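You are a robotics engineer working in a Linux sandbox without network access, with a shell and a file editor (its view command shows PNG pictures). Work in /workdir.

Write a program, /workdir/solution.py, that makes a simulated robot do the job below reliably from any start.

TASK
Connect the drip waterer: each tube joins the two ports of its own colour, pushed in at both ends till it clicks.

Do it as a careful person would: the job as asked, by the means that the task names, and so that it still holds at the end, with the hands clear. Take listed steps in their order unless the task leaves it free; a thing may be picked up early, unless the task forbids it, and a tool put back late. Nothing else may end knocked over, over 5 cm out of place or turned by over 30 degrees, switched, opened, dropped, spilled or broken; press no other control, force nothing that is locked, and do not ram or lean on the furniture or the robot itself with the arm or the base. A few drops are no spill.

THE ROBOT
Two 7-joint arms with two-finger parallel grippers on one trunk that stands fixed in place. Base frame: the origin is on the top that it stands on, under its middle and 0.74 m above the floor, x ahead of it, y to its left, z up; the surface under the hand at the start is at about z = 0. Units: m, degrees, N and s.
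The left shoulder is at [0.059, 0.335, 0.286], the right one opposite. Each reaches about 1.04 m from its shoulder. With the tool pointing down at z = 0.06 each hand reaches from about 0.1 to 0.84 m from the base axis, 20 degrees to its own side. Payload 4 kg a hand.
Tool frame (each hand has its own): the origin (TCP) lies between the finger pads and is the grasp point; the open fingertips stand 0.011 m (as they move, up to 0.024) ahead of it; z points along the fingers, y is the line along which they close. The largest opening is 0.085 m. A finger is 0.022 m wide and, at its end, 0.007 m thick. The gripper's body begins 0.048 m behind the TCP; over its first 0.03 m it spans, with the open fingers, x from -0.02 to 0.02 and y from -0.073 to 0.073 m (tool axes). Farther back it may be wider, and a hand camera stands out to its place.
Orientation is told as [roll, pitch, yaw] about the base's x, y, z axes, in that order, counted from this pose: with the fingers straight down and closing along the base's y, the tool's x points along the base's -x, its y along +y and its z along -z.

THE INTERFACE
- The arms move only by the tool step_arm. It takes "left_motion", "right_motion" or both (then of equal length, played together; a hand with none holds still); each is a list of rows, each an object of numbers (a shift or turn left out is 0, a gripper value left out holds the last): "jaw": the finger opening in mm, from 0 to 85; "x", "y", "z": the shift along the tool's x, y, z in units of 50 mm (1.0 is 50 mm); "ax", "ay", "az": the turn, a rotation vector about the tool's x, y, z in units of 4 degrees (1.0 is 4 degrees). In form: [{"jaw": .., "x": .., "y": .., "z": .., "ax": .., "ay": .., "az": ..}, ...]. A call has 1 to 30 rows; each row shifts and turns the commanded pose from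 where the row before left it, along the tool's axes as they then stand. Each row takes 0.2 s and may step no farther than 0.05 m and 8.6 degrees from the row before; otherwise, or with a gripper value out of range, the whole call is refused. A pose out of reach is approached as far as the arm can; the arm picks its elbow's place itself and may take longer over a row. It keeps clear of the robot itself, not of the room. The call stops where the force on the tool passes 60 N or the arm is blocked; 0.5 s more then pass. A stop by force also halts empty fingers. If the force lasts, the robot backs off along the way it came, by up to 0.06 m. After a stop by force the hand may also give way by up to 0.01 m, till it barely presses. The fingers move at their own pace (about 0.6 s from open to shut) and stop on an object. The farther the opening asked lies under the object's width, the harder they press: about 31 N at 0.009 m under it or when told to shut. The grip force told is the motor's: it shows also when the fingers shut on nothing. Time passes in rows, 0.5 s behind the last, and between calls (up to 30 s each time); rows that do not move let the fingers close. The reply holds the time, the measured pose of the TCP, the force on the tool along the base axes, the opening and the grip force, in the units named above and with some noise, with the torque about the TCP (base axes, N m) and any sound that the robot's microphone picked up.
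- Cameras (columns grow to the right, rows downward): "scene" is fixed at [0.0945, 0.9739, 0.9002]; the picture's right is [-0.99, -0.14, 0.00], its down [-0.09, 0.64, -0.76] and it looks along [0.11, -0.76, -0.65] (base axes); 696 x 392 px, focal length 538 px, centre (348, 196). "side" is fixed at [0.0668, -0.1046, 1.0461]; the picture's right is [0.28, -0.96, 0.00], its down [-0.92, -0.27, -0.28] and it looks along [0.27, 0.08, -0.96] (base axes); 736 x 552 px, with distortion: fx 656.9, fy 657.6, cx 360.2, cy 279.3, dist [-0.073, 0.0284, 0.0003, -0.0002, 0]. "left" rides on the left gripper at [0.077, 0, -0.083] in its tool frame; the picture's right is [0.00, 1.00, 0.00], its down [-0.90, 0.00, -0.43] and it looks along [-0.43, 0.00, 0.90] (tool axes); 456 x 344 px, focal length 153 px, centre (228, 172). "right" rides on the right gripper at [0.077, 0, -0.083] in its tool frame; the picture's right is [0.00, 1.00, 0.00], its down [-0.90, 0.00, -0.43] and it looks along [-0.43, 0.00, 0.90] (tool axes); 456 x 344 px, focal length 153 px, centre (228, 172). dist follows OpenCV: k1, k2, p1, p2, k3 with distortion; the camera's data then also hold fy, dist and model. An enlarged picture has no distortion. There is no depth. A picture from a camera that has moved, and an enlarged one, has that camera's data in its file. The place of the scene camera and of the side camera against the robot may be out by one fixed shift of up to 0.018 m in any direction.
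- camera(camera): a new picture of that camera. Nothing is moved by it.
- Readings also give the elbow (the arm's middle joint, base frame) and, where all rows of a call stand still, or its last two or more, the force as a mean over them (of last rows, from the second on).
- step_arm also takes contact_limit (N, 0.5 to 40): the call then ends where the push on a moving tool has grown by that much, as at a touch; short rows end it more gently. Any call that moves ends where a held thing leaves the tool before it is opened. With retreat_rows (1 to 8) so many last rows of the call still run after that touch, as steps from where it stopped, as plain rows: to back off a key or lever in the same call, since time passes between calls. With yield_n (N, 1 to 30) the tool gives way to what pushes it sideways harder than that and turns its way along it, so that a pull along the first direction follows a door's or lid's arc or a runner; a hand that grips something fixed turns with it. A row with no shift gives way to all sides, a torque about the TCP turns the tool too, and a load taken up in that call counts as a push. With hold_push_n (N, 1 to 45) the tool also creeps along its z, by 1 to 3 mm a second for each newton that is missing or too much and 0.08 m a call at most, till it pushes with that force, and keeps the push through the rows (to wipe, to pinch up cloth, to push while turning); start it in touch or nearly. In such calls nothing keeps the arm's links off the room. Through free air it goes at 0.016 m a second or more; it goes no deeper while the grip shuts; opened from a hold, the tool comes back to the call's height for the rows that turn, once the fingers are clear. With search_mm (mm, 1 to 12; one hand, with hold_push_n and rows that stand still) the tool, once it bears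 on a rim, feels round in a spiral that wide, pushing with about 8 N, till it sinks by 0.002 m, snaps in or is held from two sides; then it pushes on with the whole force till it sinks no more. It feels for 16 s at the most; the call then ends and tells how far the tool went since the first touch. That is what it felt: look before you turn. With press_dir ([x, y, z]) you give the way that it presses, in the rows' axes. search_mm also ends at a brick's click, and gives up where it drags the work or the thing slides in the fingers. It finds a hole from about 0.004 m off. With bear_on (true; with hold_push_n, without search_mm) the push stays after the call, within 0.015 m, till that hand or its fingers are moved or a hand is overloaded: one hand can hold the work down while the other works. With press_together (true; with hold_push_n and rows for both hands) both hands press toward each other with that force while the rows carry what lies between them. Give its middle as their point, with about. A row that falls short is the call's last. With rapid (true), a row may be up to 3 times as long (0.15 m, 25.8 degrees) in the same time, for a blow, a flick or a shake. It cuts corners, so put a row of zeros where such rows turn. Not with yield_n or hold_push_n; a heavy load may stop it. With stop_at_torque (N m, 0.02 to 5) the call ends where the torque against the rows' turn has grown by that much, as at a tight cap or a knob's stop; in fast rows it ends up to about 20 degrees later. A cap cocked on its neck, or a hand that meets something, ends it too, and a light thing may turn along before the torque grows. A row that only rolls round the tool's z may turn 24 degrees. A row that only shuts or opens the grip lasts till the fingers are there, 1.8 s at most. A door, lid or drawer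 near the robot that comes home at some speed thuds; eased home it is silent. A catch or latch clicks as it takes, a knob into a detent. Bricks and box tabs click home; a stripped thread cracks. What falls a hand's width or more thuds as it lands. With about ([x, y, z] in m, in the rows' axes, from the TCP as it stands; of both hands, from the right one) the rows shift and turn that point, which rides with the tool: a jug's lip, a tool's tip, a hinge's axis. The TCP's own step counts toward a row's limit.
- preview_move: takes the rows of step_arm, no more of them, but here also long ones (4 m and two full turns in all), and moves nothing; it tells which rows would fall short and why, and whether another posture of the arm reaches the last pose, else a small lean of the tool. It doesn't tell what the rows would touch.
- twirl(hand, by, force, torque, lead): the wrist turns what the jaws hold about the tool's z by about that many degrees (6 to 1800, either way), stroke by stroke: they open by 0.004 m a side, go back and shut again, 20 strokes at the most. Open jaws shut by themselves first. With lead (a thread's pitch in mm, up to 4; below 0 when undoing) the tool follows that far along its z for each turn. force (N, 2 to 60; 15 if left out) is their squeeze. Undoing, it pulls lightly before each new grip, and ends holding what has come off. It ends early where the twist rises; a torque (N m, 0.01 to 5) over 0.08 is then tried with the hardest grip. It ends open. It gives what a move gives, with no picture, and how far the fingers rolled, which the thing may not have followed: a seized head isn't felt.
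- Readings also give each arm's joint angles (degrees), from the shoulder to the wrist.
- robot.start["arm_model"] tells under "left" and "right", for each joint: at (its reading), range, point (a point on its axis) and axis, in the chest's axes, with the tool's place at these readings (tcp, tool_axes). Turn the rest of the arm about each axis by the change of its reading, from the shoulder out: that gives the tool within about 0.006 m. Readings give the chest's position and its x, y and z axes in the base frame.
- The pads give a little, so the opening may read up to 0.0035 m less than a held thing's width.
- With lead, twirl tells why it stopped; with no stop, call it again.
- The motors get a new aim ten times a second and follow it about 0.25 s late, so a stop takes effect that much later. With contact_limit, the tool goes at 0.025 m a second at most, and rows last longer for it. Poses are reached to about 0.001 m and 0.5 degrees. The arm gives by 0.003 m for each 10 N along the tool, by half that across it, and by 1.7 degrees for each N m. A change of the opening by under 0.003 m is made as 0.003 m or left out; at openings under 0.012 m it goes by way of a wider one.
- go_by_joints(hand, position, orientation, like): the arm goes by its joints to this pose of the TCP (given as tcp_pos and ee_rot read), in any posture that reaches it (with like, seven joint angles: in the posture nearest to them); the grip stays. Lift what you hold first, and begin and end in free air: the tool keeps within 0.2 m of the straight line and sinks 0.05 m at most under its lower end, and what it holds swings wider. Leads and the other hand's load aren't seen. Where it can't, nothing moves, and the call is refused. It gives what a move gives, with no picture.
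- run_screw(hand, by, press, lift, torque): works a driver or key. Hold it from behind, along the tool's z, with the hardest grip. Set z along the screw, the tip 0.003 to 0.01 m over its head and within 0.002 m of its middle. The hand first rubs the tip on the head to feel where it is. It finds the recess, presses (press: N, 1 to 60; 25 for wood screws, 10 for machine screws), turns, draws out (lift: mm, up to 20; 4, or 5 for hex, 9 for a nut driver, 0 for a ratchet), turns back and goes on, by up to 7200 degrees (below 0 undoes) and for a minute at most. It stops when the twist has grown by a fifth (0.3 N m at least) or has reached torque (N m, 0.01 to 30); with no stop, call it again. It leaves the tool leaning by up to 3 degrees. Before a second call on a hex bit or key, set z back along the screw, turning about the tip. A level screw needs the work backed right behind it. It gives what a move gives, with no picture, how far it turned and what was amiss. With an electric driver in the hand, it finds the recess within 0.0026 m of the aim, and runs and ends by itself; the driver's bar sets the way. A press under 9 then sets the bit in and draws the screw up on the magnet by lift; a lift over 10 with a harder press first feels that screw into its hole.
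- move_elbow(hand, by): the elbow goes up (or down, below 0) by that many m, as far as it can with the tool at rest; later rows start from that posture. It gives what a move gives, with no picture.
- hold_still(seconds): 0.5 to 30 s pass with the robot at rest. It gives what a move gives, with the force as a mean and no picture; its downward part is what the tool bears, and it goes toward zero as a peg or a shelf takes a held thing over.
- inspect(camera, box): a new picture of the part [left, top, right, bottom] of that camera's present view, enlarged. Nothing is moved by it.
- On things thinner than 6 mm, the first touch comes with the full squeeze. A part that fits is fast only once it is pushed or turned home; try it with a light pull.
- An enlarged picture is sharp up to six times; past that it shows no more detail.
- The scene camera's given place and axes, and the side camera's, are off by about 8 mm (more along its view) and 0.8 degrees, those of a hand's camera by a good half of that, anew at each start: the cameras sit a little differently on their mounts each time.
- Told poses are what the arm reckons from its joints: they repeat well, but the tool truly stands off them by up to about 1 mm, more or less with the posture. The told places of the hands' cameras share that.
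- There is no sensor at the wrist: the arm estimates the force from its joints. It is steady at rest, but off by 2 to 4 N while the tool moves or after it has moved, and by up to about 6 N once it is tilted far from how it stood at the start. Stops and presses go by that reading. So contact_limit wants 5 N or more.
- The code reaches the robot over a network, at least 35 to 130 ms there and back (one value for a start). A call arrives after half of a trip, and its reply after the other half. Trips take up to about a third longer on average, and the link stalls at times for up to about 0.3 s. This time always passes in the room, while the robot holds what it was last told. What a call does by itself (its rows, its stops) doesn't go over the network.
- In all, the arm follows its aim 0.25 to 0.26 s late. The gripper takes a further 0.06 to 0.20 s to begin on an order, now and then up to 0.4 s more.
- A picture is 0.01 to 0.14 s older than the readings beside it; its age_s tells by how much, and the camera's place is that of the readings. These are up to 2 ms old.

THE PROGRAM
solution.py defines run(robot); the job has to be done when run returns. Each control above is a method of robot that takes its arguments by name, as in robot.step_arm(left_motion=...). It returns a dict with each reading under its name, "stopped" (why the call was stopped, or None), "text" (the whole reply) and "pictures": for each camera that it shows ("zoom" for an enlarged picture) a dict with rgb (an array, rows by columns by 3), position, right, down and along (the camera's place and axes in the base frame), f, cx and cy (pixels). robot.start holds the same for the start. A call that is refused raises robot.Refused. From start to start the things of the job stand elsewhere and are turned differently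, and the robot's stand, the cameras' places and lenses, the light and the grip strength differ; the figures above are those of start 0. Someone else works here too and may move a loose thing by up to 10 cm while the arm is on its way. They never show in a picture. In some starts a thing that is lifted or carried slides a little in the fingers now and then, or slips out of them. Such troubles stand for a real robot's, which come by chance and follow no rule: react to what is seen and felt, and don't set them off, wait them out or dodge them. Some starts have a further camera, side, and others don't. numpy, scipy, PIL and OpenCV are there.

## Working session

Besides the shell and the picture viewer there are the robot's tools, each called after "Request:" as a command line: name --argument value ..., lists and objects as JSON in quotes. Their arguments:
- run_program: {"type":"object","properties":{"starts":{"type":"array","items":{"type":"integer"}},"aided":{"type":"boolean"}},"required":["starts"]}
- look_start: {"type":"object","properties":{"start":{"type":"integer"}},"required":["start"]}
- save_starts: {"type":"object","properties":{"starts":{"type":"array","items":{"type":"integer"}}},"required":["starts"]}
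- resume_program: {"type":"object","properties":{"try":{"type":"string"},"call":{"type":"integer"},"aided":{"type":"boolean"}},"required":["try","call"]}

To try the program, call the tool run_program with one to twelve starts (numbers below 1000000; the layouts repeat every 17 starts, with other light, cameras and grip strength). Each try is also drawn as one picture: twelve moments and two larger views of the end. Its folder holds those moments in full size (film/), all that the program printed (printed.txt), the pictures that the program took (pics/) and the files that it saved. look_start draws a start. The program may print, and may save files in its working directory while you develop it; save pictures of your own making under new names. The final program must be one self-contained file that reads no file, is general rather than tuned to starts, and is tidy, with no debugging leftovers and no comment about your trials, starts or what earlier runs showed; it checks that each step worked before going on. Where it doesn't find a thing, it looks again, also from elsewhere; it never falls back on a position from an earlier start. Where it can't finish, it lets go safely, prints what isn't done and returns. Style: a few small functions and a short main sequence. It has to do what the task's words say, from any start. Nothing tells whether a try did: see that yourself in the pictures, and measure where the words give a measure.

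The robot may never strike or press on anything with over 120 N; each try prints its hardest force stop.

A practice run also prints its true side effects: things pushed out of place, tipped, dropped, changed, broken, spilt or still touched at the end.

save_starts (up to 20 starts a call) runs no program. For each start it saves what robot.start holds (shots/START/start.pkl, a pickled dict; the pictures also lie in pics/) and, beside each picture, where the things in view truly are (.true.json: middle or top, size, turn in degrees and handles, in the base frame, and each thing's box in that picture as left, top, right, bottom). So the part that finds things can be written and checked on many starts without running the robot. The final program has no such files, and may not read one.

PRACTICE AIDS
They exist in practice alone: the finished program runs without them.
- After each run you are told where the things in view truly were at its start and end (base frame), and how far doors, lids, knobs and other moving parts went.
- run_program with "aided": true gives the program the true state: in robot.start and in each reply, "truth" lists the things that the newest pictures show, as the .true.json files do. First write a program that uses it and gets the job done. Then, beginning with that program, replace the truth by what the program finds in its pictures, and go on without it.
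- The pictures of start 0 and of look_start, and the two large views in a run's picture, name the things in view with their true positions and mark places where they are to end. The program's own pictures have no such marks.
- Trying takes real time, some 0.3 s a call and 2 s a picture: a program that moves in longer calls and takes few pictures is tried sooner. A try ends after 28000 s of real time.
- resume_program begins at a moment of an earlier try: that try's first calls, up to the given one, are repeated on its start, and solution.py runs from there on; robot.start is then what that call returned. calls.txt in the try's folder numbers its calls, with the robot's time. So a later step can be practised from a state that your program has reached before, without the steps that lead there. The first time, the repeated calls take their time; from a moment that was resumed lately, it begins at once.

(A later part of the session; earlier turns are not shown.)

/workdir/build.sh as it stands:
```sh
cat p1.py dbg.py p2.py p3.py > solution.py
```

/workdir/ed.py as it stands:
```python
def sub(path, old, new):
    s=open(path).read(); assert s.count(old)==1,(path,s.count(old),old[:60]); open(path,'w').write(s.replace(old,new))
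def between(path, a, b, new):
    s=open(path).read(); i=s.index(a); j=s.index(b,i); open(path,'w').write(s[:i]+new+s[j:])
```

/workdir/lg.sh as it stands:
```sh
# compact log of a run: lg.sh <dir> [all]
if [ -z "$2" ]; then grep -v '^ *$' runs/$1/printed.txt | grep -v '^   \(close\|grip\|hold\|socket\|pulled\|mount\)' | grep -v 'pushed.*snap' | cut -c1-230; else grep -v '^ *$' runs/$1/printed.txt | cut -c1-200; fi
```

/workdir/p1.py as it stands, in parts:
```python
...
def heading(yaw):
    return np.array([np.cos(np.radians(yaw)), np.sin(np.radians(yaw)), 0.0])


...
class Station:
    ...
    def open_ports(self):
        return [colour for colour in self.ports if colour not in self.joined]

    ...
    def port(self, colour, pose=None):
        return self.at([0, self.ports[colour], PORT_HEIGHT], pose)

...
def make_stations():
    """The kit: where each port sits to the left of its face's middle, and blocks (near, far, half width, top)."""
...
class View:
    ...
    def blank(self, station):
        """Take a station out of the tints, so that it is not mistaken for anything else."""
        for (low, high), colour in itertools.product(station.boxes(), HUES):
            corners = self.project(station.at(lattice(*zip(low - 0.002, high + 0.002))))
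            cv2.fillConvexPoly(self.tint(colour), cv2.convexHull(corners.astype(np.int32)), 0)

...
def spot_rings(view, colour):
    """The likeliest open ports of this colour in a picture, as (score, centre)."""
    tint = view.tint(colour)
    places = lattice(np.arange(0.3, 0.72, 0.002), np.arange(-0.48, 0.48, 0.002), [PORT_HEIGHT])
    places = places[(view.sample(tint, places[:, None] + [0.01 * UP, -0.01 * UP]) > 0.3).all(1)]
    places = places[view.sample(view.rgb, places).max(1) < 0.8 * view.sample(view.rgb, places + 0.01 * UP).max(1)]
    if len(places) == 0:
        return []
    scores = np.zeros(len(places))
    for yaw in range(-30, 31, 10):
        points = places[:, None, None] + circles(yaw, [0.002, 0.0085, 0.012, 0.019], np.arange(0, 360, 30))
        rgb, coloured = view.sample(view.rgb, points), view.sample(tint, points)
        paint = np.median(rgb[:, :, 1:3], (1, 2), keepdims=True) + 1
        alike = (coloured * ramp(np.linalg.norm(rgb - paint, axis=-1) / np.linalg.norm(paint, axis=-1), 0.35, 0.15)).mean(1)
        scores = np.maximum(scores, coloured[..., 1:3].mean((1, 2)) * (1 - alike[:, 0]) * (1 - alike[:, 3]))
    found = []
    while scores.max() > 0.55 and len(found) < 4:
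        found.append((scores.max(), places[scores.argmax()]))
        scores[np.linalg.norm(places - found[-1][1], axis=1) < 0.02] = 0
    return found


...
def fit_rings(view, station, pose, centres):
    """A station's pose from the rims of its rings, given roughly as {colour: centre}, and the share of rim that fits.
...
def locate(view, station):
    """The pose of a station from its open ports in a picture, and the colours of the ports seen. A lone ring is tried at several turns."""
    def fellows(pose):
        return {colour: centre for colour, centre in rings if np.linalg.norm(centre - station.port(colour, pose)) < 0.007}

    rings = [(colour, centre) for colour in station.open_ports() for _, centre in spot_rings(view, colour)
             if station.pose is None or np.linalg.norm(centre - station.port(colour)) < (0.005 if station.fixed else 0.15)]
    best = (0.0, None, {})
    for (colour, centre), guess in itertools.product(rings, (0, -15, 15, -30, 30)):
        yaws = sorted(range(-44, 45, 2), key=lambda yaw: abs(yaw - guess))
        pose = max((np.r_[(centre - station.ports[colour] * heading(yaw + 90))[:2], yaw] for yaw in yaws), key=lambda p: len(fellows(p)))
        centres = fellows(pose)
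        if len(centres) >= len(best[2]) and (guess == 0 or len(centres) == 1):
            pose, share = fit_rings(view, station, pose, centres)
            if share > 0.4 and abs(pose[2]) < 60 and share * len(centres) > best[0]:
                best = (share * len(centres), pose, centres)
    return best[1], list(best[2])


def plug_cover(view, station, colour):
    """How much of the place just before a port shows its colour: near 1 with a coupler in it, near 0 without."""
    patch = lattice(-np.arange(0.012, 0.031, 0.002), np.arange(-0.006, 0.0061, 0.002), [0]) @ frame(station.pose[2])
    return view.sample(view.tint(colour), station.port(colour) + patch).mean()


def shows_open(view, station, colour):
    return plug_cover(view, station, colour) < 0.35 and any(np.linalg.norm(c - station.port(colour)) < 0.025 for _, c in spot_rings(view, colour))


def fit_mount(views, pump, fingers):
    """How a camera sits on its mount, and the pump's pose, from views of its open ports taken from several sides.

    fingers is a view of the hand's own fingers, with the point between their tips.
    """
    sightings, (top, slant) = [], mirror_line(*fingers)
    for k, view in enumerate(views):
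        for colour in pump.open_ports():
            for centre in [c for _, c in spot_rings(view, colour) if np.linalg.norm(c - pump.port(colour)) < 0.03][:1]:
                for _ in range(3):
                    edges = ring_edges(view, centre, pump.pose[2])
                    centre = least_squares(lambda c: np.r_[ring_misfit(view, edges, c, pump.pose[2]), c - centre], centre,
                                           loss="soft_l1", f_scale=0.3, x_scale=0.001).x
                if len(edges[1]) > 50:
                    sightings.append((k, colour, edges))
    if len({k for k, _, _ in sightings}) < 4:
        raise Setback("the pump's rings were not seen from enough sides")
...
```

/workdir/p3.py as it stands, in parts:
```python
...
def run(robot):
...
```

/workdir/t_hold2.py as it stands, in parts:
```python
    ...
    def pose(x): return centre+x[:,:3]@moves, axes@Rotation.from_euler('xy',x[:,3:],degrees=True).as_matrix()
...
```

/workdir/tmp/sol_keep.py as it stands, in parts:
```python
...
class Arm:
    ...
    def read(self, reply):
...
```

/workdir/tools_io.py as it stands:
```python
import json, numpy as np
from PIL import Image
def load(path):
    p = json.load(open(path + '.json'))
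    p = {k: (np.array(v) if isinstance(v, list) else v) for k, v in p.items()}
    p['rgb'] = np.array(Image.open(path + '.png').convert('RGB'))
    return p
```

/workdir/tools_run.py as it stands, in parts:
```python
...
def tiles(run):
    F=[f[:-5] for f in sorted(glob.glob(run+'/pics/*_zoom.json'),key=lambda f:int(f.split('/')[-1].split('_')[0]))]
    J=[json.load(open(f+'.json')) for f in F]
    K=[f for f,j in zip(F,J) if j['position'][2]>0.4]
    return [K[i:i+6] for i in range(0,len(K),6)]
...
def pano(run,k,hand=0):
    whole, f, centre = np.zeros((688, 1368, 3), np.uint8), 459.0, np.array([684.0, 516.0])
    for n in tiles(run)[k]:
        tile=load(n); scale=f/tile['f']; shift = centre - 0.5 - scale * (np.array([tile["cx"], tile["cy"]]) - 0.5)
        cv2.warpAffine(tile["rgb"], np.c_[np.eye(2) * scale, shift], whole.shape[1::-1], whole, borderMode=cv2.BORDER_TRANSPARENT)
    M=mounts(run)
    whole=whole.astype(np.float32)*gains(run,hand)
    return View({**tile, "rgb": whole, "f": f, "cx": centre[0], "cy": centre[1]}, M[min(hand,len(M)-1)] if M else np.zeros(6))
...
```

```bash
cd /workdir; cat > tmp/e1.py <<'EOF'
from ed import *
sub('p1.py','"""The likeliest open ports of this colour in a picture, as (score, centre)."""','"""The centres of what may be open ports of this colour in a picture, the likeliest first."""')
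sub('p1.py','''        found.append((scores.max(), places[scores.argmax()]))
        scores[np.linalg.norm(places - found[-1][1], axis=1) < 0.02] = 0''','''        found.append(places[scores.argmax()])
        scores[np.linalg.norm(places - found[-1], axis=1) < 0.02] = 0''')
sub('p1.py','for _, centre in spot_rings(view, colour)','for centre in spot_rings(view, colour)')
sub('p1.py','< 0.025 for _, c in spot_rings(view, colour))','< 0.025 for c in spot_rings(view, colour))')
sub('p1.py','[c for _, c in spot_rings(view, colour) if','[c for c in spot_rings(view, colour) if')
EOF
cp tmp/e1.py e1_tmp.py; python e1_tmp.py; rm e1_tmp.py; sh build.sh
cat > t_lone.py <<'EOF'
# lone-ring poses against two-ring poses, on every survey where both rings of a planter show
from tools_run import *
import time, multiprocessing as mp
def one(run):
    out=[]
    for k in range(min(5,len(tiles(run)))):
        v=pano(run,k,0)
        for st in make_stations()[2:]:
            t=time.process_time(); pose,cs=locate(v,st); t=time.process_time()-t
            if len(cs)<2: continue
            for c in st.ports:
                st.pose,st.joined=pose,{c}
                t1=time.process_time(); p,cs=locate(v,st); t1=time.process_time()-t1
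                out.append((run[5:],k,st.name,c,pose[2],np.nan if p is None else p[2]-pose[2],t,t1))
    return out
if __name__=='__main__':
    with mp.Pool(4) as P: R=sum(P.map(one,sorted(glob.glob('runs/036_*')+glob.glob('runs/031_*')+glob.glob('runs/025_*'))),[])
    E=np.array([r[5] for r in R]); print(len(E),np.isnan(E).sum(),np.nanpercentile(np.abs(E),[50,90,99,100]),np.mean([r[6] for r in R]),np.mean([r[7] for r in R]))
    for r in R:
        if not abs(r[5])<2.5: print(r)
EOF
nproc; time python t_lone.py
```

```text
2
536 0 [ 0.3294  3.1028 17.2569 26.6459] 0.29646099443283574 0.17816610381156703
('025_start101', 3, 'right planter', 'green', np.float64(26.5515145426783), np.float64(-26.645942513019), 0.25472185500000055, 0.3816509200000002)
('025_start103', 0, 'right planter', 'green', np.float64(-17.54151438123053), np.float64(17.32919620252226), 0.13750275199999962, 0.22713588999999956)
('025_start103', 1, 'right planter', 'green', np.float64(-17.470579439731846), np.float64(16.948301256463857), 0.18664926299999962, 0.37515439500000003)
('025_start103', 2, 'right planter', 'green', np.float64(-17.347325494329656), np.float64(16.53463218644089), 0.2704374720000011, 0.36003998999999887)
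('025_start103', 3, 'right planter', 'green', np.float64(-17.636880196291848), np.float64(17.238660936255883), 0.24208611299999916, 0.2294333660000003)
('025_start110', 0, 'right planter', 'green', np.float64(-3.6460511588527065), np.float64(3.2495719227184288), 0.30599655299999995, 0.28897384299999906)
('025_start110', 1, 'right planter', 'green', np.float64(-3.6643120943320717), np.float64(3.478089508711307), 0.31374546300000006, 0.31606352100000024)
('025_start110', 2, 'right planter', 'green', np.float64(-3.6521036132734586), np.float64(3.2530276493102765), 0.26161766600000114, 0.25754081200000023)
('025_start110', 3, 'right planter', 'green', np.float64(-3.579436912075449), np.float64(3.0876054546308427), 0.2829748340000009, 0.2636209400000027)
('025_start219', 0, 'right planter', 'green', np.float64(-15.182711221962215), np.float64(15.128199541223408), 0.18415088899999998, 0.3643050780000001)
('025_start219', 1, 'right planter', 'green', np.float64(-14.903090281433492), np.float64(14.420332055083454), 0.18081780800000002, 0.3682778990000002)
('025_start219', 2, 'right planter', 'green', np.float64(-14.911996411471957), np.float64(14.606370995245273), 0.1486804989999997, 0.3041901870000001)
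('025_start219', 3, 'right planter', 'green', np.float64(-15.309858006057807), np.float64(15.467714390998557), 0.15449691800000043, 0.31457318300000026)
('025_start87', 0, 'right planter', 'green', np.float64(-13.130758731739139), np.float64(12.67805780982655), 0.2442150639999996, 0.26020914400000006)
('025_start87', 1, 'right planter', 'green', np.float64(-13.073213527360355), np.float64(12.633322756909786), 0.22782246200000067, 0.23380501499999973)
('025_start92', 2, 'right planter', 'green', np.float64(-6.453122937215028), np.float64(6.105759068013512), 0.24520756299999968, 0.37939025599999976)
('031_start102', 0, 'right planter', 'green', np.float64(11.981251958662746), np.float64(-12.19258116244856), 0.26678812099999993, 0.3508544840000001)
('031_start102', 1, 'right planter', 'green', np.float64(11.953918665988239), np.float64(-12.211392711685829), 0.2715421659999997, 0.3223690659999998)
('031_start105', 0, 'right planter', 'green', np.float64(-10.601376757418995), np.float64(10.411096129899697), 0.35632077600000045, 0.3256521820000007)
('031_start105', 1, 'right planter', 'green', np.float64(-10.480588507669887), np.float64(10.713885350484224), 0.3208449180000006, 0.37180399399999864)
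('031_start105', 2, 'right planter', 'green', np.float64(-10.631712261233577), np.float64(10.487551083127908), 0.31752871999999854, 0.3326945780000017)
('031_start105', 3, 'right planter', 'green', np.float64(-10.77647392255654), np.float64(9.596473016872164), 0.3543388589999985, 0.31716665100000085)
('031_start107', 0, 'right planter', 'green', np.float64(-14.577810928502883), np.float64(14.541331774443108), 0.2736375839999994, 0.2664800840000012)
('031_start107', 1, 'right planter', 'green', np.float64(-14.581471874400904), np.float64(14.320902279795003), 0.26660500499999884, 0.26333684499999777)
('031_start107', 2, 'right planter', 'green', np.float64(-14.545954340492692), np.float64(14.224245774850557), 0.2403278620000009, 0.37020067899999987)
('031_start109', 2, 'right planter', 'green', np.float64(-6.729799815520062), np.float64(6.043433682174407), 0.2620125989999984, 0.2874836629999997)
('031_start111', 0, 'right planter', 'green', np.float64(-10.003420606821361), np.float64(10.106659628059635), 0.2913772130000005, 0.2941480399999996)
('031_start111', 1, 'right planter', 'green', np.float64(-10.02974015344312), np.float64(9.97806609038689), 0.2941318869999989, 0.29294604500000077)
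('031_start111', 2, 'right planter', 'green', np.float64(-10.051717275022789), np.float64(-4.434112430008648), 0.190327743000001, 0.2596626190000002)
('031_start113', 0, 'right planter', 'green', np.float64(-6.561356885690379), np.float64(6.785479677211871), 0.2890733420000018, 0.3196461339999992)
('031_start113', 1, 'right planter', 'green', np.float64(-6.595259506317544), np.float64(6.292487332981169), 0.28487988999999914, 0.3499028750000015)
('031_start113', 2, 'right planter', 'green', np.float64(-6.454870744309015), np.float64(3.1179844824088168), 0.13203384199999846, 0.26846630899999724)
('031_start113', 3, 'right planter', 'green', np.float64(-6.982862890799963), np.float64(7.509861877807051), 0.19365711599999713, 0.19026700899999938)
('031_start118', 3, 'right planter', 'green', np.float64(26.298495048976186), np.float64(-26.168189764846684), 0.2846872280000028, 0.4181057320000008)
('036_start104', 1, 'right planter', 'green', np.float64(-13.020216644101877), np.float64(12.608197779715102), 0.22297718499999775, 0.22358963399999965)
('036_start120', 0, 'right planter', 'green', np.float64(-17.303811950654733), np.float64(16.838526926537018), 0.20434967199999932, 0.3874827889999999)
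('036_start120', 1, 'right planter', 'green', np.float64(-17.51136081630308), np.float64(17.51539525823778), 0.2019253869999993, 0.35977365799999816)
('036_start120', 2, 'right planter', 'green', np.float64(-17.346106105893938), np.float64(17.266753711852708), 0.19630531399999995, 0.387503345999999)
('036_start120', 3, 'right planter', 'green', np.float64(-18.204113364818063), np.float64(17.649409765510494), 0.16461308399999908, 0.3331137979999994)
('036_start121', 1, 'right planter', 'green', np.float64(-12.793648087482527), np.float64(12.882208388049827), 0.2174266940000038, 0.20734746899999834)
('036_start126', 2, 'right planter', 'green', np.float64(-7.2811408425336674), np.float64(2.6363429206649647), 0.2934208420000033, 0.3866986969999999)
('036_start127', 0, 'right planter', 'green', np.float64(-3.530887581126782), np.float64(3.2439784231768076), 0.2689800419999955, 0.3013372160000003)
('036_start127', 1, 'right planter', 'green', np.float64(-3.560560188350003), np.float64(3.483234501409507), 0.2782225770000011, 0.29451431400000416)
('036_start127', 2, 'right planter', 'green', np.float64(-3.6418597918254867), np.float64(3.275414395038009), 0.25532467000000025, 0.30209043800000046)
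('036_start127', 3, 'right planter', 'green', np.float64(-3.078721810146629), np.float64(2.6997941267048717), 0.30467817699999955, 0.35181072700000016)
('036_start130', 0, 'right planter', 'green', np.float64(-6.613276521355145), np.float64(6.253313750387322), 0.29107518200000015, 0.30877348899999646)
('036_start130', 1, 'right planter', 'green', np.float64(-6.605295283881638), np.float64(6.698157725663641), 0.26465258500000033, 0.27925918100000047)
('036_start132', 0, 'right planter', 'green', np.float64(-5.351797154995504), np.float64(4.988122628887311), 0.2644086219999977, 0.3038525280000002)
('036_start132', 2, 'right planter', 'green', np.float64(-5.258158579169916), np.float64(5.19402811772551), 0.15542512999999758, 0.26518292199999394)
('036_start132', 3, 'right planter', 'green', np.float64(-6.687172823365397), np.float64(6.238315966893146), 0.17983291600000229, 0.31071800800000204)
('036_start134', 1, 'right planter', 'green', np.float64(-14.814005003532946), np.float64(15.05822114859417), 0.17829051800000428, 0.25152303699999834)
('036_start134', 2, 'right planter', 'green', np.float64(-14.712454533186175), np.float64(14.68100094057103), 0.18483806100000066, 0.4326392250000026)
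('036_start134', 3, 'right planter', 'green', np.float64(-15.492425774913976), np.float64(15.329202325417343), 0.1732209549999979, 0.32584735999999737)
('036_start135', 0, 'left planter', 'red', np.float64(23.586243150744032), np.float64(4.245400310506213), 0.3287609950000032, 0.2437209499999966)
('036_start135', 1, 'left planter', 'red', np.float64(23.67876757977356), np.float64(2.725784598146493), 0.3203279760000015, 0.2479155139999989)
('036_start138', 0, 'right planter', 'green', np.float64(-13.366938793108034), np.float64(12.93242378949759), 0.2312621080000028, 0.2316290190000032)
('036_start138', 1, 'right planter', 'green', np.float64(-13.408318038310433), np.float64(12.899669498346123), 0.3378386950000021, 0.34579921499999955)
('036_start138', 2, 'right planter', 'green', np.float64(3.992950544333204), np.float64(-3.8047370076601403), 0.23616401199999615, 0.2371830219999964)
real	1m48.680s
user	3m33.228s
sys	0m1.396s
```

```bash
cd /workdir; python - <<'EOF'
s=open('t_lone.py').read()
s=s.replace("        for st in make_stations()[2:]:\n","        S=make_stations(); S[0].pose=np.array(re.findall(r'mount \\[(.*?)\\]',open(run+'/printed.txt').read())[0].split()[6:9],float); v.blank(S[0])\n        for st in S[2:]:\n").replace('Pool(4)','Pool(2)')
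open('t_lone.py','w').write(s)
EOF
time python t_lone.py | sed 's/np.float64//g' | cut -c1-130
```

```text
536 0 [0.2941 0.8748 3.2089 7.5099] 0.1315732210522389 0.15134197328917903
('025_start103', 1, 'right planter', 'green', (-17.470579439731846), (4.51042358816059), 0.13561498199999988, 0.2516893369999993)
('031_start111', 1, 'right planter', 'green', (-10.02974015344312), (-3.25790917180713), 0.13795191300000198, 0.16158722199999787)
('031_start111', 2, 'right planter', 'green', (-10.051717275022789), (-4.434112430008648), 0.13703853399999844, 0.2467269960000031
('031_start113', 1, 'right planter', 'green', (-6.595259506317544), (3.0343996298174143), 0.1323151500000037, 0.24137714300000113)
('031_start113', 2, 'right planter', 'green', (-6.454870744309015), (3.1179844824088168), 0.10940663200000245, 0.2576045789999952)
('031_start113', 3, 'right planter', 'green', (-6.982862890799963), (7.509861877807051), 0.15850411099999917, 0.17093307599999719)
('036_start126', 2, 'right planter', 'green', (-7.2811408425336674), (2.6363429206649647), 0.11249859299999798, 0.2215352260000003
('036_start135', 0, 'left planter', 'red', (23.586243150744032), (4.245400310506213), 0.11541057400000909, 0.2265440469999902)
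('036_start135', 1, 'left planter', 'red', (23.67876757977356), (2.725784598146493), 0.11455200399998944, 0.2301514090000012)
('036_start138', 0, 'right planter', 'green', (-13.366938793108034), (7.033879357731208), 0.09462733699999148, 0.11667340500000023
real	1m20.744s
user	2m29.168s
sys	0m0.942s
```

```bash
cd /workdir; cat > t_lone2.py <<'EOF'
from tools_run import *
import time, multiprocessing as mp, pickle
def one(run):
    out=[]
    for k in range(min(5,len(tiles(run)))):
        v=pano(run,k,0)
        S=make_stations(); S[0].pose=np.array(re.findall(r'mount \[(.*?)\]',open(run+'/printed.txt').read())[0].split()[6:9],float); v.blank(S[0])
        for st in S[2:]:
            pose,cs=locate(v,st)
            if len(cs)<2: continue
            for c in st.ports:
                centre=min(spot_rings(v,c),key=lambda q:np.linalg.norm(q-st.port(c,pose)))
                F=[fit_rings(v,st,np.r_[(centre-st.ports[c]*heading(g+90))[:2],g],{c:centre}) for g in (0,-14,14,-30,30,pose[2])]
                out.append((run[5:],k,st.name,c,pose[2],[(p[2]-pose[2],s) for p,s in F]))
    return out
if __name__=='__main__':
    with mp.Pool(2) as P: R=sum(P.map(one,sorted(glob.glob('runs/036_*')+glob.glob('runs/031_*')+glob.glob('runs/025_*'))),[])
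    pickle.dump(R,open('tmp/lone.pkl','wb'))
EOF
python t_lone2.py; python - <<'EOF'
import pickle,numpy as np
R=pickle.load(open('/workdir/tmp/lone.pkl','rb')); A=np.array([r[5] for r in R])
def st(n,E): print(n,np.percentile(np.abs(E),[50,90,99,100]).round(2),(np.abs(E)>2.5).sum())
st('zero',A[:,0,0]); st('known',A[:,5,0]); b=A[:,:5,1].argmax(1); B=A[np.arange(len(A)),b]; st('best',B[:,0])
for r,bb in zip(R,B):
    if abs(bb[0])>2 or abs(r[5][5][0])>2: print(r[:4],round(r[4]),np.round(r[5],2).tolist())
for lo,hi in ((0,.5),(.5,.6),(.6,.7),(.7,.8),(.8,.9),(.9,1.1)):
    m=(B[:,1]>=lo)&(B[:,1]<hi)
    if m.any(): st((lo,m.sum()),B[m,0])
EOF
```

```text
zero [ 0.29  0.85  2.4  70.6 ] 5
known [0.28 0.86 1.95 2.71] 1
best [0.29 0.86 3.09 7.51] 9
('025_start101', 0, 'left planter', 'blue') 24 [[2.43, 0.74], [2.17, 0.76], [2.13, 0.74], [-4.24, 0.39], [2.45, 0.74], [2.43, 0.74]]
('025_start103', 1, 'right planter', 'yellow') -17 [[0.31, 0.83], [0.15, 0.82], [4.51, 0.84], [0.36, 0.83], [29.58, 0.35], [0.26, 0.83]]
('025_start110', 3, 'right planter', 'yellow') -4 [[0.32, 0.89], [0.19, 0.93], [0.41, 0.91], [0.12, 0.94], [2.19, 0.95], [0.33, 0.9]]
('025_start219', 1, 'right planter', 'yellow') -15 [[1.86, 0.88], [1.83, 0.9], [2.12, 0.92], [1.03, 0.9], [24.96, 0.64], [1.98, 0.94]]
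('025_start92', 2, 'right planter', 'yellow') -6 [[2.26, 0.95], [2.36, 0.92], [2.21, 0.9], [2.38, 0.9], [4.49, 0.94], [2.25, 0.93]]
('031_start111', 1, 'right planter', 'yellow') -10 [[1.22, 0.79], [1.25, 0.78], [-3.26, 0.8], [0.2, 0.78], [13.93, 0.51], [0.05, 0.77]]
('031_start111', 2, 'right planter', 'yellow') -10 [[-2.34, 0.83], [-2.38, 0.79], [-4.43, 0.86], [-5.1, 0.84], [12.65, 0.57], [-2.19, 0.83]]
('031_start113', 1, 'right planter', 'yellow') -7 [[1.65, 0.85], [1.55, 0.85], [1.92, 0.9], [1.56, 0.93], [3.03, 0.94], [1.44, 0.83]]
('031_start113', 2, 'right planter', 'yellow') -6 [[0.23, 0.94], [0.31, 0.93], [0.26, 0.94], [0.16, 0.93], [3.12, 0.97], [0.36, 0.94]]
('031_start113', 3, 'right planter', 'yellow') -7 [[0.92, 0.88], [0.65, 0.83], [1.01, 0.89], [0.87, 0.86], [7.51, 0.91], [0.28, 0.84]]
('036_start126', 2, 'right planter', 'yellow') -7 [[2.64, 0.97], [2.65, 0.95], [2.35, 0.96], [2.59, 0.96], [2.79, 0.93], [2.25, 0.96]]
('036_start135', 1, 'left planter', 'blue') 24 [[2.83, 0.68], [-45.81, 0.36], [2.46, 0.69], [-19.51, 0.38], [2.73, 0.7], [2.71, 0.7]]
('036_start138', 0, 'right planter', 'yellow') -13 [[1.88, 0.9], [1.37, 0.95], [1.43, 0.92], [1.53, 0.94], [7.03, 0.96], [1.75, 0.94]]
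(0.5, np.int64(1)) [0.45 0.45 0.45 0.45] 0
(0.6, np.int64(5)) [0.59 1.89 2.64 2.73] 1
(0.7, np.int64(7)) [0.82 1.54 2.11 2.17] 0
(0.8, np.int64(41)) [0.57 1.67 4.48 4.51] 3
(0.9, np.int64(482)) [0.27 0.78 2.33 7.51] 5
```

```bash
cd /workdir; cat > e1_tmp.py <<'EOF'
from ed import *
between('p1.py','def locate(view, station):','def plug_cover(','''def locate(view, station):
    """The pose of a station from its open ports in a picture, and the colours of the ports seen.

    A lone ring says little about the turn, so the turn last known is tried first and is favoured.
    """
    def fellows(pose):
        return {colour: centre for colour, centre in rings if np.linalg.norm(centre - station.port(colour, pose)) < 0.007}

    rings = [(colour, centre) for colour in station.open_ports() for centre in spot_rings(view, colour)
             if station.pose is None or np.linalg.norm(centre - station.port(colour)) < (0.005 if station.fixed else 0.15)]
    best, known = (0.0, None, {}), 0 if station.pose is None else station.pose[2]
    for guess, (colour, centre) in itertools.product((known, -25, 25), rings):
        yaws = sorted(range(-44, 45, 2), key=lambda yaw: abs(yaw - guess))
        pose = max((np.r_[(centre - station.ports[colour] * heading(yaw + 90))[:2], yaw] for yaw in yaws), key=lambda p: len(fellows(p)))
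        centres = fellows(pose)
        if len(centres) >= len(best[2]) and (guess == known or len(centres) == 1):
            pose, share = fit_rings(view, station, pose, centres)
            merit = share * len(centres) + 0.15 * (guess == known)
            if share > 0.4 and abs(pose[2]) < 60 and merit > best[0]:
                best = (merit, pose, centres)
    return best[1], list(best[2])


''')
EOF
cat ed.py; python e1_tmp.py; rm e1_tmp.py; sh build.sh; sed -n 270,303p p1.py; python t_lone.py | sed 's/np.float64//g' | cut -c1-130
```

```text
def sub(path, old, new):
    s=open(path).read(); assert s.count(old)==1,(path,s.count(old),old[:60]); open(path,'w').write(s.replace(old,new))
def between(path, a, b, new):
    s=open(path).read(); i=s.index(a); j=s.index(b,i); open(path,'w').write(s[:i]+new+s[j:])
    return pose, (np.abs(fit.fun[:-2]) < 1.0).sum() / (96 * len(centres))


def locate(view, station):
    """The pose of a station from its open ports in a picture, and the colours of the ports seen.

    A lone ring says little about the turn, so the turn last known is tried first and is favoured.
    """
    def fellows(pose):
        return {colour: centre for colour, centre in rings if np.linalg.norm(centre - station.port(colour, pose)) < 0.007}

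    rings = [(colour, centre) for colour in station.open_ports() for centre in spot_rings(view, colour)
             if station.pose is None or np.linalg.norm(centre - station.port(colour)) < (0.005 if station.fixed else 0.15)]
    best, known = (0.0, None, {}), 0 if station.pose is None else station.pose[2]
    for guess, (colour, centre) in itertools.product((known, -25, 25), rings):
        yaws = sorted(range(-44, 45, 2), key=lambda yaw: abs(yaw - guess))
        pose = max((np.r_[(centre - station.ports[colour] * heading(yaw + 90))[:2], yaw] for yaw in yaws), key=lambda p: len(fellows(p)))
        centres = fellows(pose)
        if len(centres) >= len(best[2]) and (guess == known or len(centres) == 1):
            pose, share = fit_rings(view, station, pose, centres)
            merit = share * len(centres) + 0.15 * (guess == known)
            if share > 0.4 and abs(pose[2]) < 60 and merit > best[0]:
                best = (merit, pose, centres)
    return best[1], list(best[2])


def plug_cover(view, station, colour):
    """How much of the place just before a port shows its colour: near 1 with a coupler in it, near 0 without."""
    patch = lattice(-np.arange(0.012, 0.031, 0.002), np.arange(-0.006, 0.0061, 0.002), [0]) @ frame(station.pose[2])
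    return view.sample(view.tint(colour), station.port(colour) + patch).mean()


def shows_open(view, station, colour):
    return plug_cover(view, station, colour) < 0.35 and any(np.linalg.norm(c - station.port(colour)) < 0.025 for c in spot_rings(view, colour))
536 0 [0.2913 0.8522 1.8282 2.6898] 0.11036992579850759 0.09462505029850746
('036_start135', 1, 'left planter', 'red', (23.67876757977356), (2.6898022907892383), 0.09582608599999531, 0.13287798200000367)
```

```bash
cd /workdir; for r in 018_start75 021_start88; do grep -B6 -A3 SOMEONE runs/$r/printed.txt | cut -c1-170; echo ======; done; ls runs/036_start135; 
```

```text
   hold [-1.5  0.1  1.7  0.6  2.4] 0.86
   socket [-0.   -3.25 -2.  ] 0.37 0.0
   trouble: the yellow port is not where it was
   rest at [ 0.34 -0.16] -6 0.22
     > stopped in row 4 (right hand): the force on the tool changed by as much as was asked; the commanded pose now lies on the row's line, as far along as the tool got N
Setback: the yellow port is not where it was
   right planter at [  0.5941  -0.237  -20.5127] was [ 0.5521 -0.2505 -5.7715] SOMEONE
   nudge options [(-21, (0.64)), (-17, (0.5)), (-13, (0.51)), (-9, (0.57)), (-5, (0.33)), (-1, (0.46)), (3, (0.59))]
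   nudge from [  0.5941  -0.237  -20.5127] to [ 0.5802 -0.272  -4.5127] [-201.  -10.    0.]
   grip 0.0089 [ 0.1 -0.2  0.7] [-2.8 -1.4  4.4]
======
   no plan for white [0.3886 0.4857] 31 canister right  None
   no plan for white [ 0.3294 -0.1966] 96 pump left crowded None
   rest at [ 0.4  -0.18] 36 0.21
shift white [ 0.3294 -0.1966] 96 right [ 0.3294 -0.1966] [-264.  -10.    0.] 22 0.0051
   close [-7.9124 -3.6953] 157.5 0.03
Setback: the coupler does not lie as it seemed to
   canister at [0.3576 0.1044 3.0675] was [0.344  0.2197 0.2347] SOMEONE
   no plan for white [0.3663 0.1014] -85 pump right crowded None
connect white [0.3231 0.3852] to canister left [100.  28.   0.]
   close [ 1.2599 -1.2862] 3.3 0.67
Setback: the coupler does not lie as it seemed to
   canister at [0.3439 0.2384 0.2598] was [0.3576 0.1044 3.0675] SOMEONE
   weak survey ['canister', 'pump', 'left planter', 'right planter'] [('white', ([0.386 , 0.4813]), 28, (0.7)), ('white', ([0.386 , 0.4815]), 27, (0.7)), ('white', ([0.38
   nudge options []
   no plan for white [0.386  0.4813] 28 canister left  None
======
calls.txt
film
film.png
pics
printed.txt
solution.py
```

```bash
cd /workdir; for f in runs/0[123]*/printed.txt; do if grep -q ' pop ' $f; then echo "== $f"; grep -n -B2 -A4 ' pop ' $f | grep -v 'hold\|socket\|grip' | cut -c1-190; fi; done | head -120; grep -h '^     >' runs/0[23]*/printed.txt | sed 's/\[.*//' | sed 's/row [0-9]*/row N/; s/left\|right/H/' | sort | uniq -c | sort -rn | head -20
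```

```text
== runs/015_start36/printed.txt
32-shift green [0.4333 0.039 ] 85 right [ 0.4502 -0.1938] [-250.   10.    0.] 0.003
34:     > None pop [ 0.3952 -0.2518  0.104 ] [-0.9  1.8 -0.6] 336.5
35-   no plan for green [ 0.3919 -0.4234] -53 pump left
36-connect green [ 0.3919 -0.4234] to pump right [-53.  28.  -8.]
37-   close [-1.895   0.5955] 0.8 0.93
--
214-   close [-1.4434  1.6352] 0.4 0.96
216:     > None pop [ 0.3999 -0.193   0.0305] [ 0.6 -0.4  1.5] 1634.3
217-   no plan for yellow [ 0.3949 -0.1707] -70 right planter left
218-   no plan for yellow [ 0.3949 -0.1707] -70 right planter right
219-   rest at [ 0.38 -0.14] -70 0.24
220-shift yellow [ 0.3949 -0.1707] -70 right [ 0.3949 -0.1707] [-70.  10.   0.] 0.0075
== runs/017_start53/printed.txt
212-   trouble: the coupler sits askew in the fingers
213-   rest at [ 0.28 -0.02] -128 0.09
214:     > None pop [ 0.2879 -0.019   0.1035] [ 6.5 -5.6  1. ] 1432.5
215-Setback: the coupler sits askew in the fingers
216-connect blue [ 0.318  -0.0275] to pump right [-139.   16.    0.]
217-   close [-6.1515 -1.9545] -2.4 0.94
--
230-   trouble: the coupler sits askew in the fingers
231-   rest at [0.28 0.02] 141 0.12
232:     > None pop [0.2805 0.0189 0.0288] [ 1.4 -2.6  1.4] 1552.0
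233-Setback: the coupler sits askew in the fingers
234-The green tube has come out of the pump.
235-   weak survey ['pump'] [('green', ([ 0.456 , -0.0752]), -25, (0.52))]
236-   no plan for green [ 0.4626 -0.0686] -6 pump left crowded
== runs/017_start63/printed.txt
102-shift green [ 0.4156 -0.2467] -76 left [ 0.4053 -0.2134] [114.   0.   0.] 13 0
104:     > None pop [ 0.3302 -0.2267  0.1051] [-0.2 -0.4  0.5] 676.7
105-The yellow tube has come out of the right planter.
106-connect yellow [ 0.1765 -0.2181] to right planter right [-156.   28.    0.]
107-   close [-0.9515 -0.7456] -0.2 0.97
== runs/024_start88/printed.txt
63-reseat yellow pump left 16
65:     > None pop [ 0.4371 -0.1356  0.0565] [ 1.6 -1.1  0.3] 446.9
66-   drew 19.9 [ 1.6 -1.1  0.3]
== runs/025_start87/printed.txt
56-   close [-0.2381 -0.0418] 4.6 0.75
58:     > None pop [ 0.3437 -0.1407  0.1039] [10.3 -8.  -3.2] 482.1
59-Setback: it slipped out of the fingers
60-The green tube has come out of the pump.
61-   right planter at [ 0.5596 -0.2642  1.7741] was [ 0.5602 -0.2697  1.7534] 
62-   no plan for blue [ 0.4083 -0.1571] -77 pump right crowded None
== runs/031_start102/printed.txt
86-   pushed [ 1.   0.4 -0.8] [ 4.3 -3.1 -4.5] snap
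87-   pulled 2.9 7.9
88:     > None pop [ 0.4275 -0.0943  0.0568] [ 1.3  0.2 -1.3] 577.3
91-   in [-7.2  0.  -0.1] [-3.3 -0.9  1.1] 
92-   full [ 1.  -0.1  0. ] [-10.9   1.4   2.1]
== runs/036_start135/printed.txt
145-reseat yellow right planter right 16
147:     > None pop [ 0.538  -0.2128  0.0584] [ 1.7 -1.4 -0.2] 911.2
151-   in [-6.1 -0.  -0.1] [-3.  -1.6  0.8] 
     47      > stopped in row N (H hand): the force on the tool changed by as much as was as None 
     42      > stopped in row N (H hand): the force on the tool changed by as much as was a None 
      4      > None pop 
      3      > stopped in row N (H hand): the held thing left the tool; the commanded pose  None 
      1      > stopped in row N (H hand): the held thing left the tool; the commanded pose i None 
      1      > stopped in row N (H hand): the force on the tool passed its limit at 60 N (th None 
      1      > stopped in row N (H hand): the force on the tool changed by as much as was a snap 
```

```bash
cd /workdir; sh lg.sh 017_start53 | tail -45 | cut -c1-200; echo; sh lg.sh 025_start87 | sed -n 15,50p | cut -c1-200
```

```text
connect blue [ 0.3249 -0.083 ] to pump right [-100.   16.    0.]
   trouble: the coupler sits askew in the fingers
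   rest at [ 0.3  -0.06] -106 0.07
Setback: the coupler sits askew in the fingers
connect blue [ 0.3213 -0.0571] to pump right [-124.   16.    0.]
   trouble: the coupler sits askew in the fingers
   rest at [ 0.28 -0.02] -128 0.09
     > None pop [ 0.2879 -0.019   0.1035] [ 6.5 -5.6  1. ] 1432.5
Setback: the coupler sits askew in the fingers
connect blue [ 0.318  -0.0275] to pump right [-139.   16.    0.]
   trouble: the coupler sits askew in the fingers
   rest at [0.28 0.  ] -202 0.14
Setback: the coupler sits askew in the fingers
The yellow tube has come out of the pump.
   no plan for yellow [ 0.4593 -0.1232] -42 pump left 
   no plan for yellow [ 0.4593 -0.1232] -42 pump right 
connect blue [ 0.3186 -0.0135] to pump left [170.  10.   0.]
   trouble: the coupler sits askew in the fingers
   rest at [0.28 0.02] 141 0.12
     > None pop [0.2805 0.0189 0.0288] [ 1.4 -2.6  1.4] 1552.0
Setback: the coupler sits askew in the fingers
The green tube has come out of the pump.
   weak survey ['pump'] [('green', ([ 0.456 , -0.0752]), -25, (0.52))]
   no plan for green [ 0.4626 -0.0686] -6 pump left crowded
   no plan for green [ 0.4626 -0.0686] -6 pump right crowded
connect blue [ 0.3057 -0.0053] to pump left [158.  16.   0.]
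   weak survey ['pump'] [('green', ([ 0.4571, -0.0747]), -23, (0.59)), ('green', ([ 0.4572, -0.0747]), -23, (0.59))]
   no plan for green [ 0.4603 -0.0678] -6 pump left crowded
   no plan for green [ 0.4603 -0.0678] -6 pump right crowded
   rest at [ 0.4  -0.16] -6 0.18
shift green [ 0.4603 -0.0678] -6 right [ 0.3915 -0.1032] [-61.   0.   0.] 13 0
     > stopped in row 6 (right hand): the force on the tool changed by as much as was asked; the commanded pose now lies on the row's line, as far along as the tool got None [ 0.3853 -0.1066  0.0287] 
   down [-0.4097 -0.1206  3.7   ] [-1.8 -0.1  6.4]
Setback: the fingers met something on their way down
   weak survey ['pump'] [('yellow', ([ 0.4573, -0.0368]), -157, (0.66)), ('yellow', ([ 0.4006, -0.0785]), 131, (0.58)), ('yellow', ([ 0.4639, -0.0286]), 34, (0.6))]
   no plan for yellow [ 0.4573 -0.0368] -157 pump left crowded
   no plan for yellow [ 0.4573 -0.0368] -157 pump right crowded
   weak survey ['pump'] [('yellow', ([ 0.458 , -0.0367]), -158, (0.67)), ('yellow', ([ 0.401 , -0.0786]), 131, (0.58)), ('yellow', ([ 0.4009, -0.0786]), 131, (0.58)), ('yellow', ([ 0.4634, -0.029 ]), 
   no plan for yellow [ 0.458  -0.0367] -158 pump left crowded
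   no plan for yellow [ 0.458  -0.0367] -158 pump right crowded
   weak survey ['pump'] [('yellow', ([ 0.4565, -0.037 ]), -158, (0.64)), ('yellow', ([ 0.4004, -0.0788]), 132, (0.59)), ('yellow', ([ 0.4634, -0.0287]), 33, (0.62))]
   no plan for yellow [ 0.4565 -0.037 ] -158 pump left crowded
   no plan for yellow [ 0.4565 -0.037 ] -158 pump right crowded
   weak survey ['pump'] [('yellow', ([ 0.4568, -0.0371]), -159, (0.67)), ('yellow', ([ 0.4006, -0.0788]), 132, (0.57)), ('yellow', ([ 0.4006, -0.0785]), 131, (0.57)), ('yellow', ([ 0.4637, -0.0287]), 
open: [('pump', 'yellow'), ('pump', 'green')]

shift green [ 0.4294 -0.028 ] 83 right [ 0.422  -0.0925] [-97. -10.   0.] 13 0
connect green [ 0.287  -0.1377] to pump left [116.  16.   0.]
   in [-6.6  0.1 -0.3] [-7.   0.5  0.8] 
   full [ 1.2  0.3 -0.3] [-11.8   1.7   0.4]
connect blue [0.4206 0.2081] to left planter left [88. 16. -8.]
   in [-6.2 -0.9 -0.1] [-5.5 -0.6  1.2] 
   full [ 0.3 -0.6  0.3] [-12.2  -1.4   4.5]
   weak survey ['right planter', 'left planter', 'canister', 'pump'] [('white', ([0.3881, 0.0353]), 112, (0.7)), ('white', ([0.3818, 0.2713]), -93, (0.53)), ('white', ([0.3868, 0.0711]), 92, (0.53)), 
connect blue [ 0.4072 -0.1603] to pump right [-88.  16.   0.]
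Setback: the coupler does not lie as it seemed to
   weak survey ['right planter', 'left planter', 'canister', 'pump'] [('blue', ([ 0.4076, -0.161 ]), -96, (0.54)), ('blue', ([ 0.4051, -0.1598]), -88, (0.62))]
   no plan for blue [ 0.4051 -0.1598] -88 pump right crowded None
   no plan for blue [ 0.4051 -0.1598] -88 pump left crowded None
   rest at [ 0.34 -0.14] -88 0.12
shift blue [ 0.4051 -0.1598] -88 right [ 0.4051 -0.1598] [-88.  10.   0.] 22 0.0051
     > None pop [ 0.3437 -0.1407  0.1039] [10.3 -8.  -3.2] 482.1
Setback: it slipped out of the fingers
The green tube has come out of the pump.
   right planter at [ 0.5596 -0.2642  1.7741] was [ 0.5602 -0.2697  1.7534] 
   no plan for blue [ 0.4083 -0.1571] -77 pump right crowded None
   no plan for blue [ 0.4083 -0.1571] -77 pump left crowded None
   rest at [0.34 0.  ] -77 0.17
shift blue [ 0.4083 -0.1571] -77 right [ 0.4083 -0.1571] [-77.   0.   0.] 22 0.0051
connect blue [0.34 0.  ] to pump right [-77.  16.   0.] regrip
   caged 10.8 1.9 15 0.87
   again 11.2 0.68
     > stopped in row 6 (right hand): the force on the tool changed by as much as was a None [ 0.4379 -0.0144  0.0526] [-0.2  1.3 -3. ] 561.3
   in [-13.9   0.6   0.3] [-0.2  1.3 -3. ] RIM
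connect green [ 0.3252 -0.0734] to pump left [87. 16.  0.]
   in [-7.7 -0.2 -0.3] [-5.4 -1.5 -0.2] 
   full [ 0.6 -0.1 -0.1] [-15.4   2.3   3.4]
   no plan for white [0.3815 0.3151] 90 canister left  [0.386  0.2606 0.003 ]
connect white [0.3891 0.0276] to pump right [-91.  16.   0.]
   in [-7.3  0.3  0.3] [-6.7 -1.7 -0.8] 
   full [0.2 0.3 0. ] [-13.4  -3.8   2.6]
   weak survey ['right planter', 'left planter', 'canister', 'pump'] [('yellow', ([ 0.3833, -0.1799]), -82, (0.53)), ('yellow', ([ 0.383 , -0.1906]), -87, (0.51)), ('white', ([0.3635, 0.2369]), 84, (0
```

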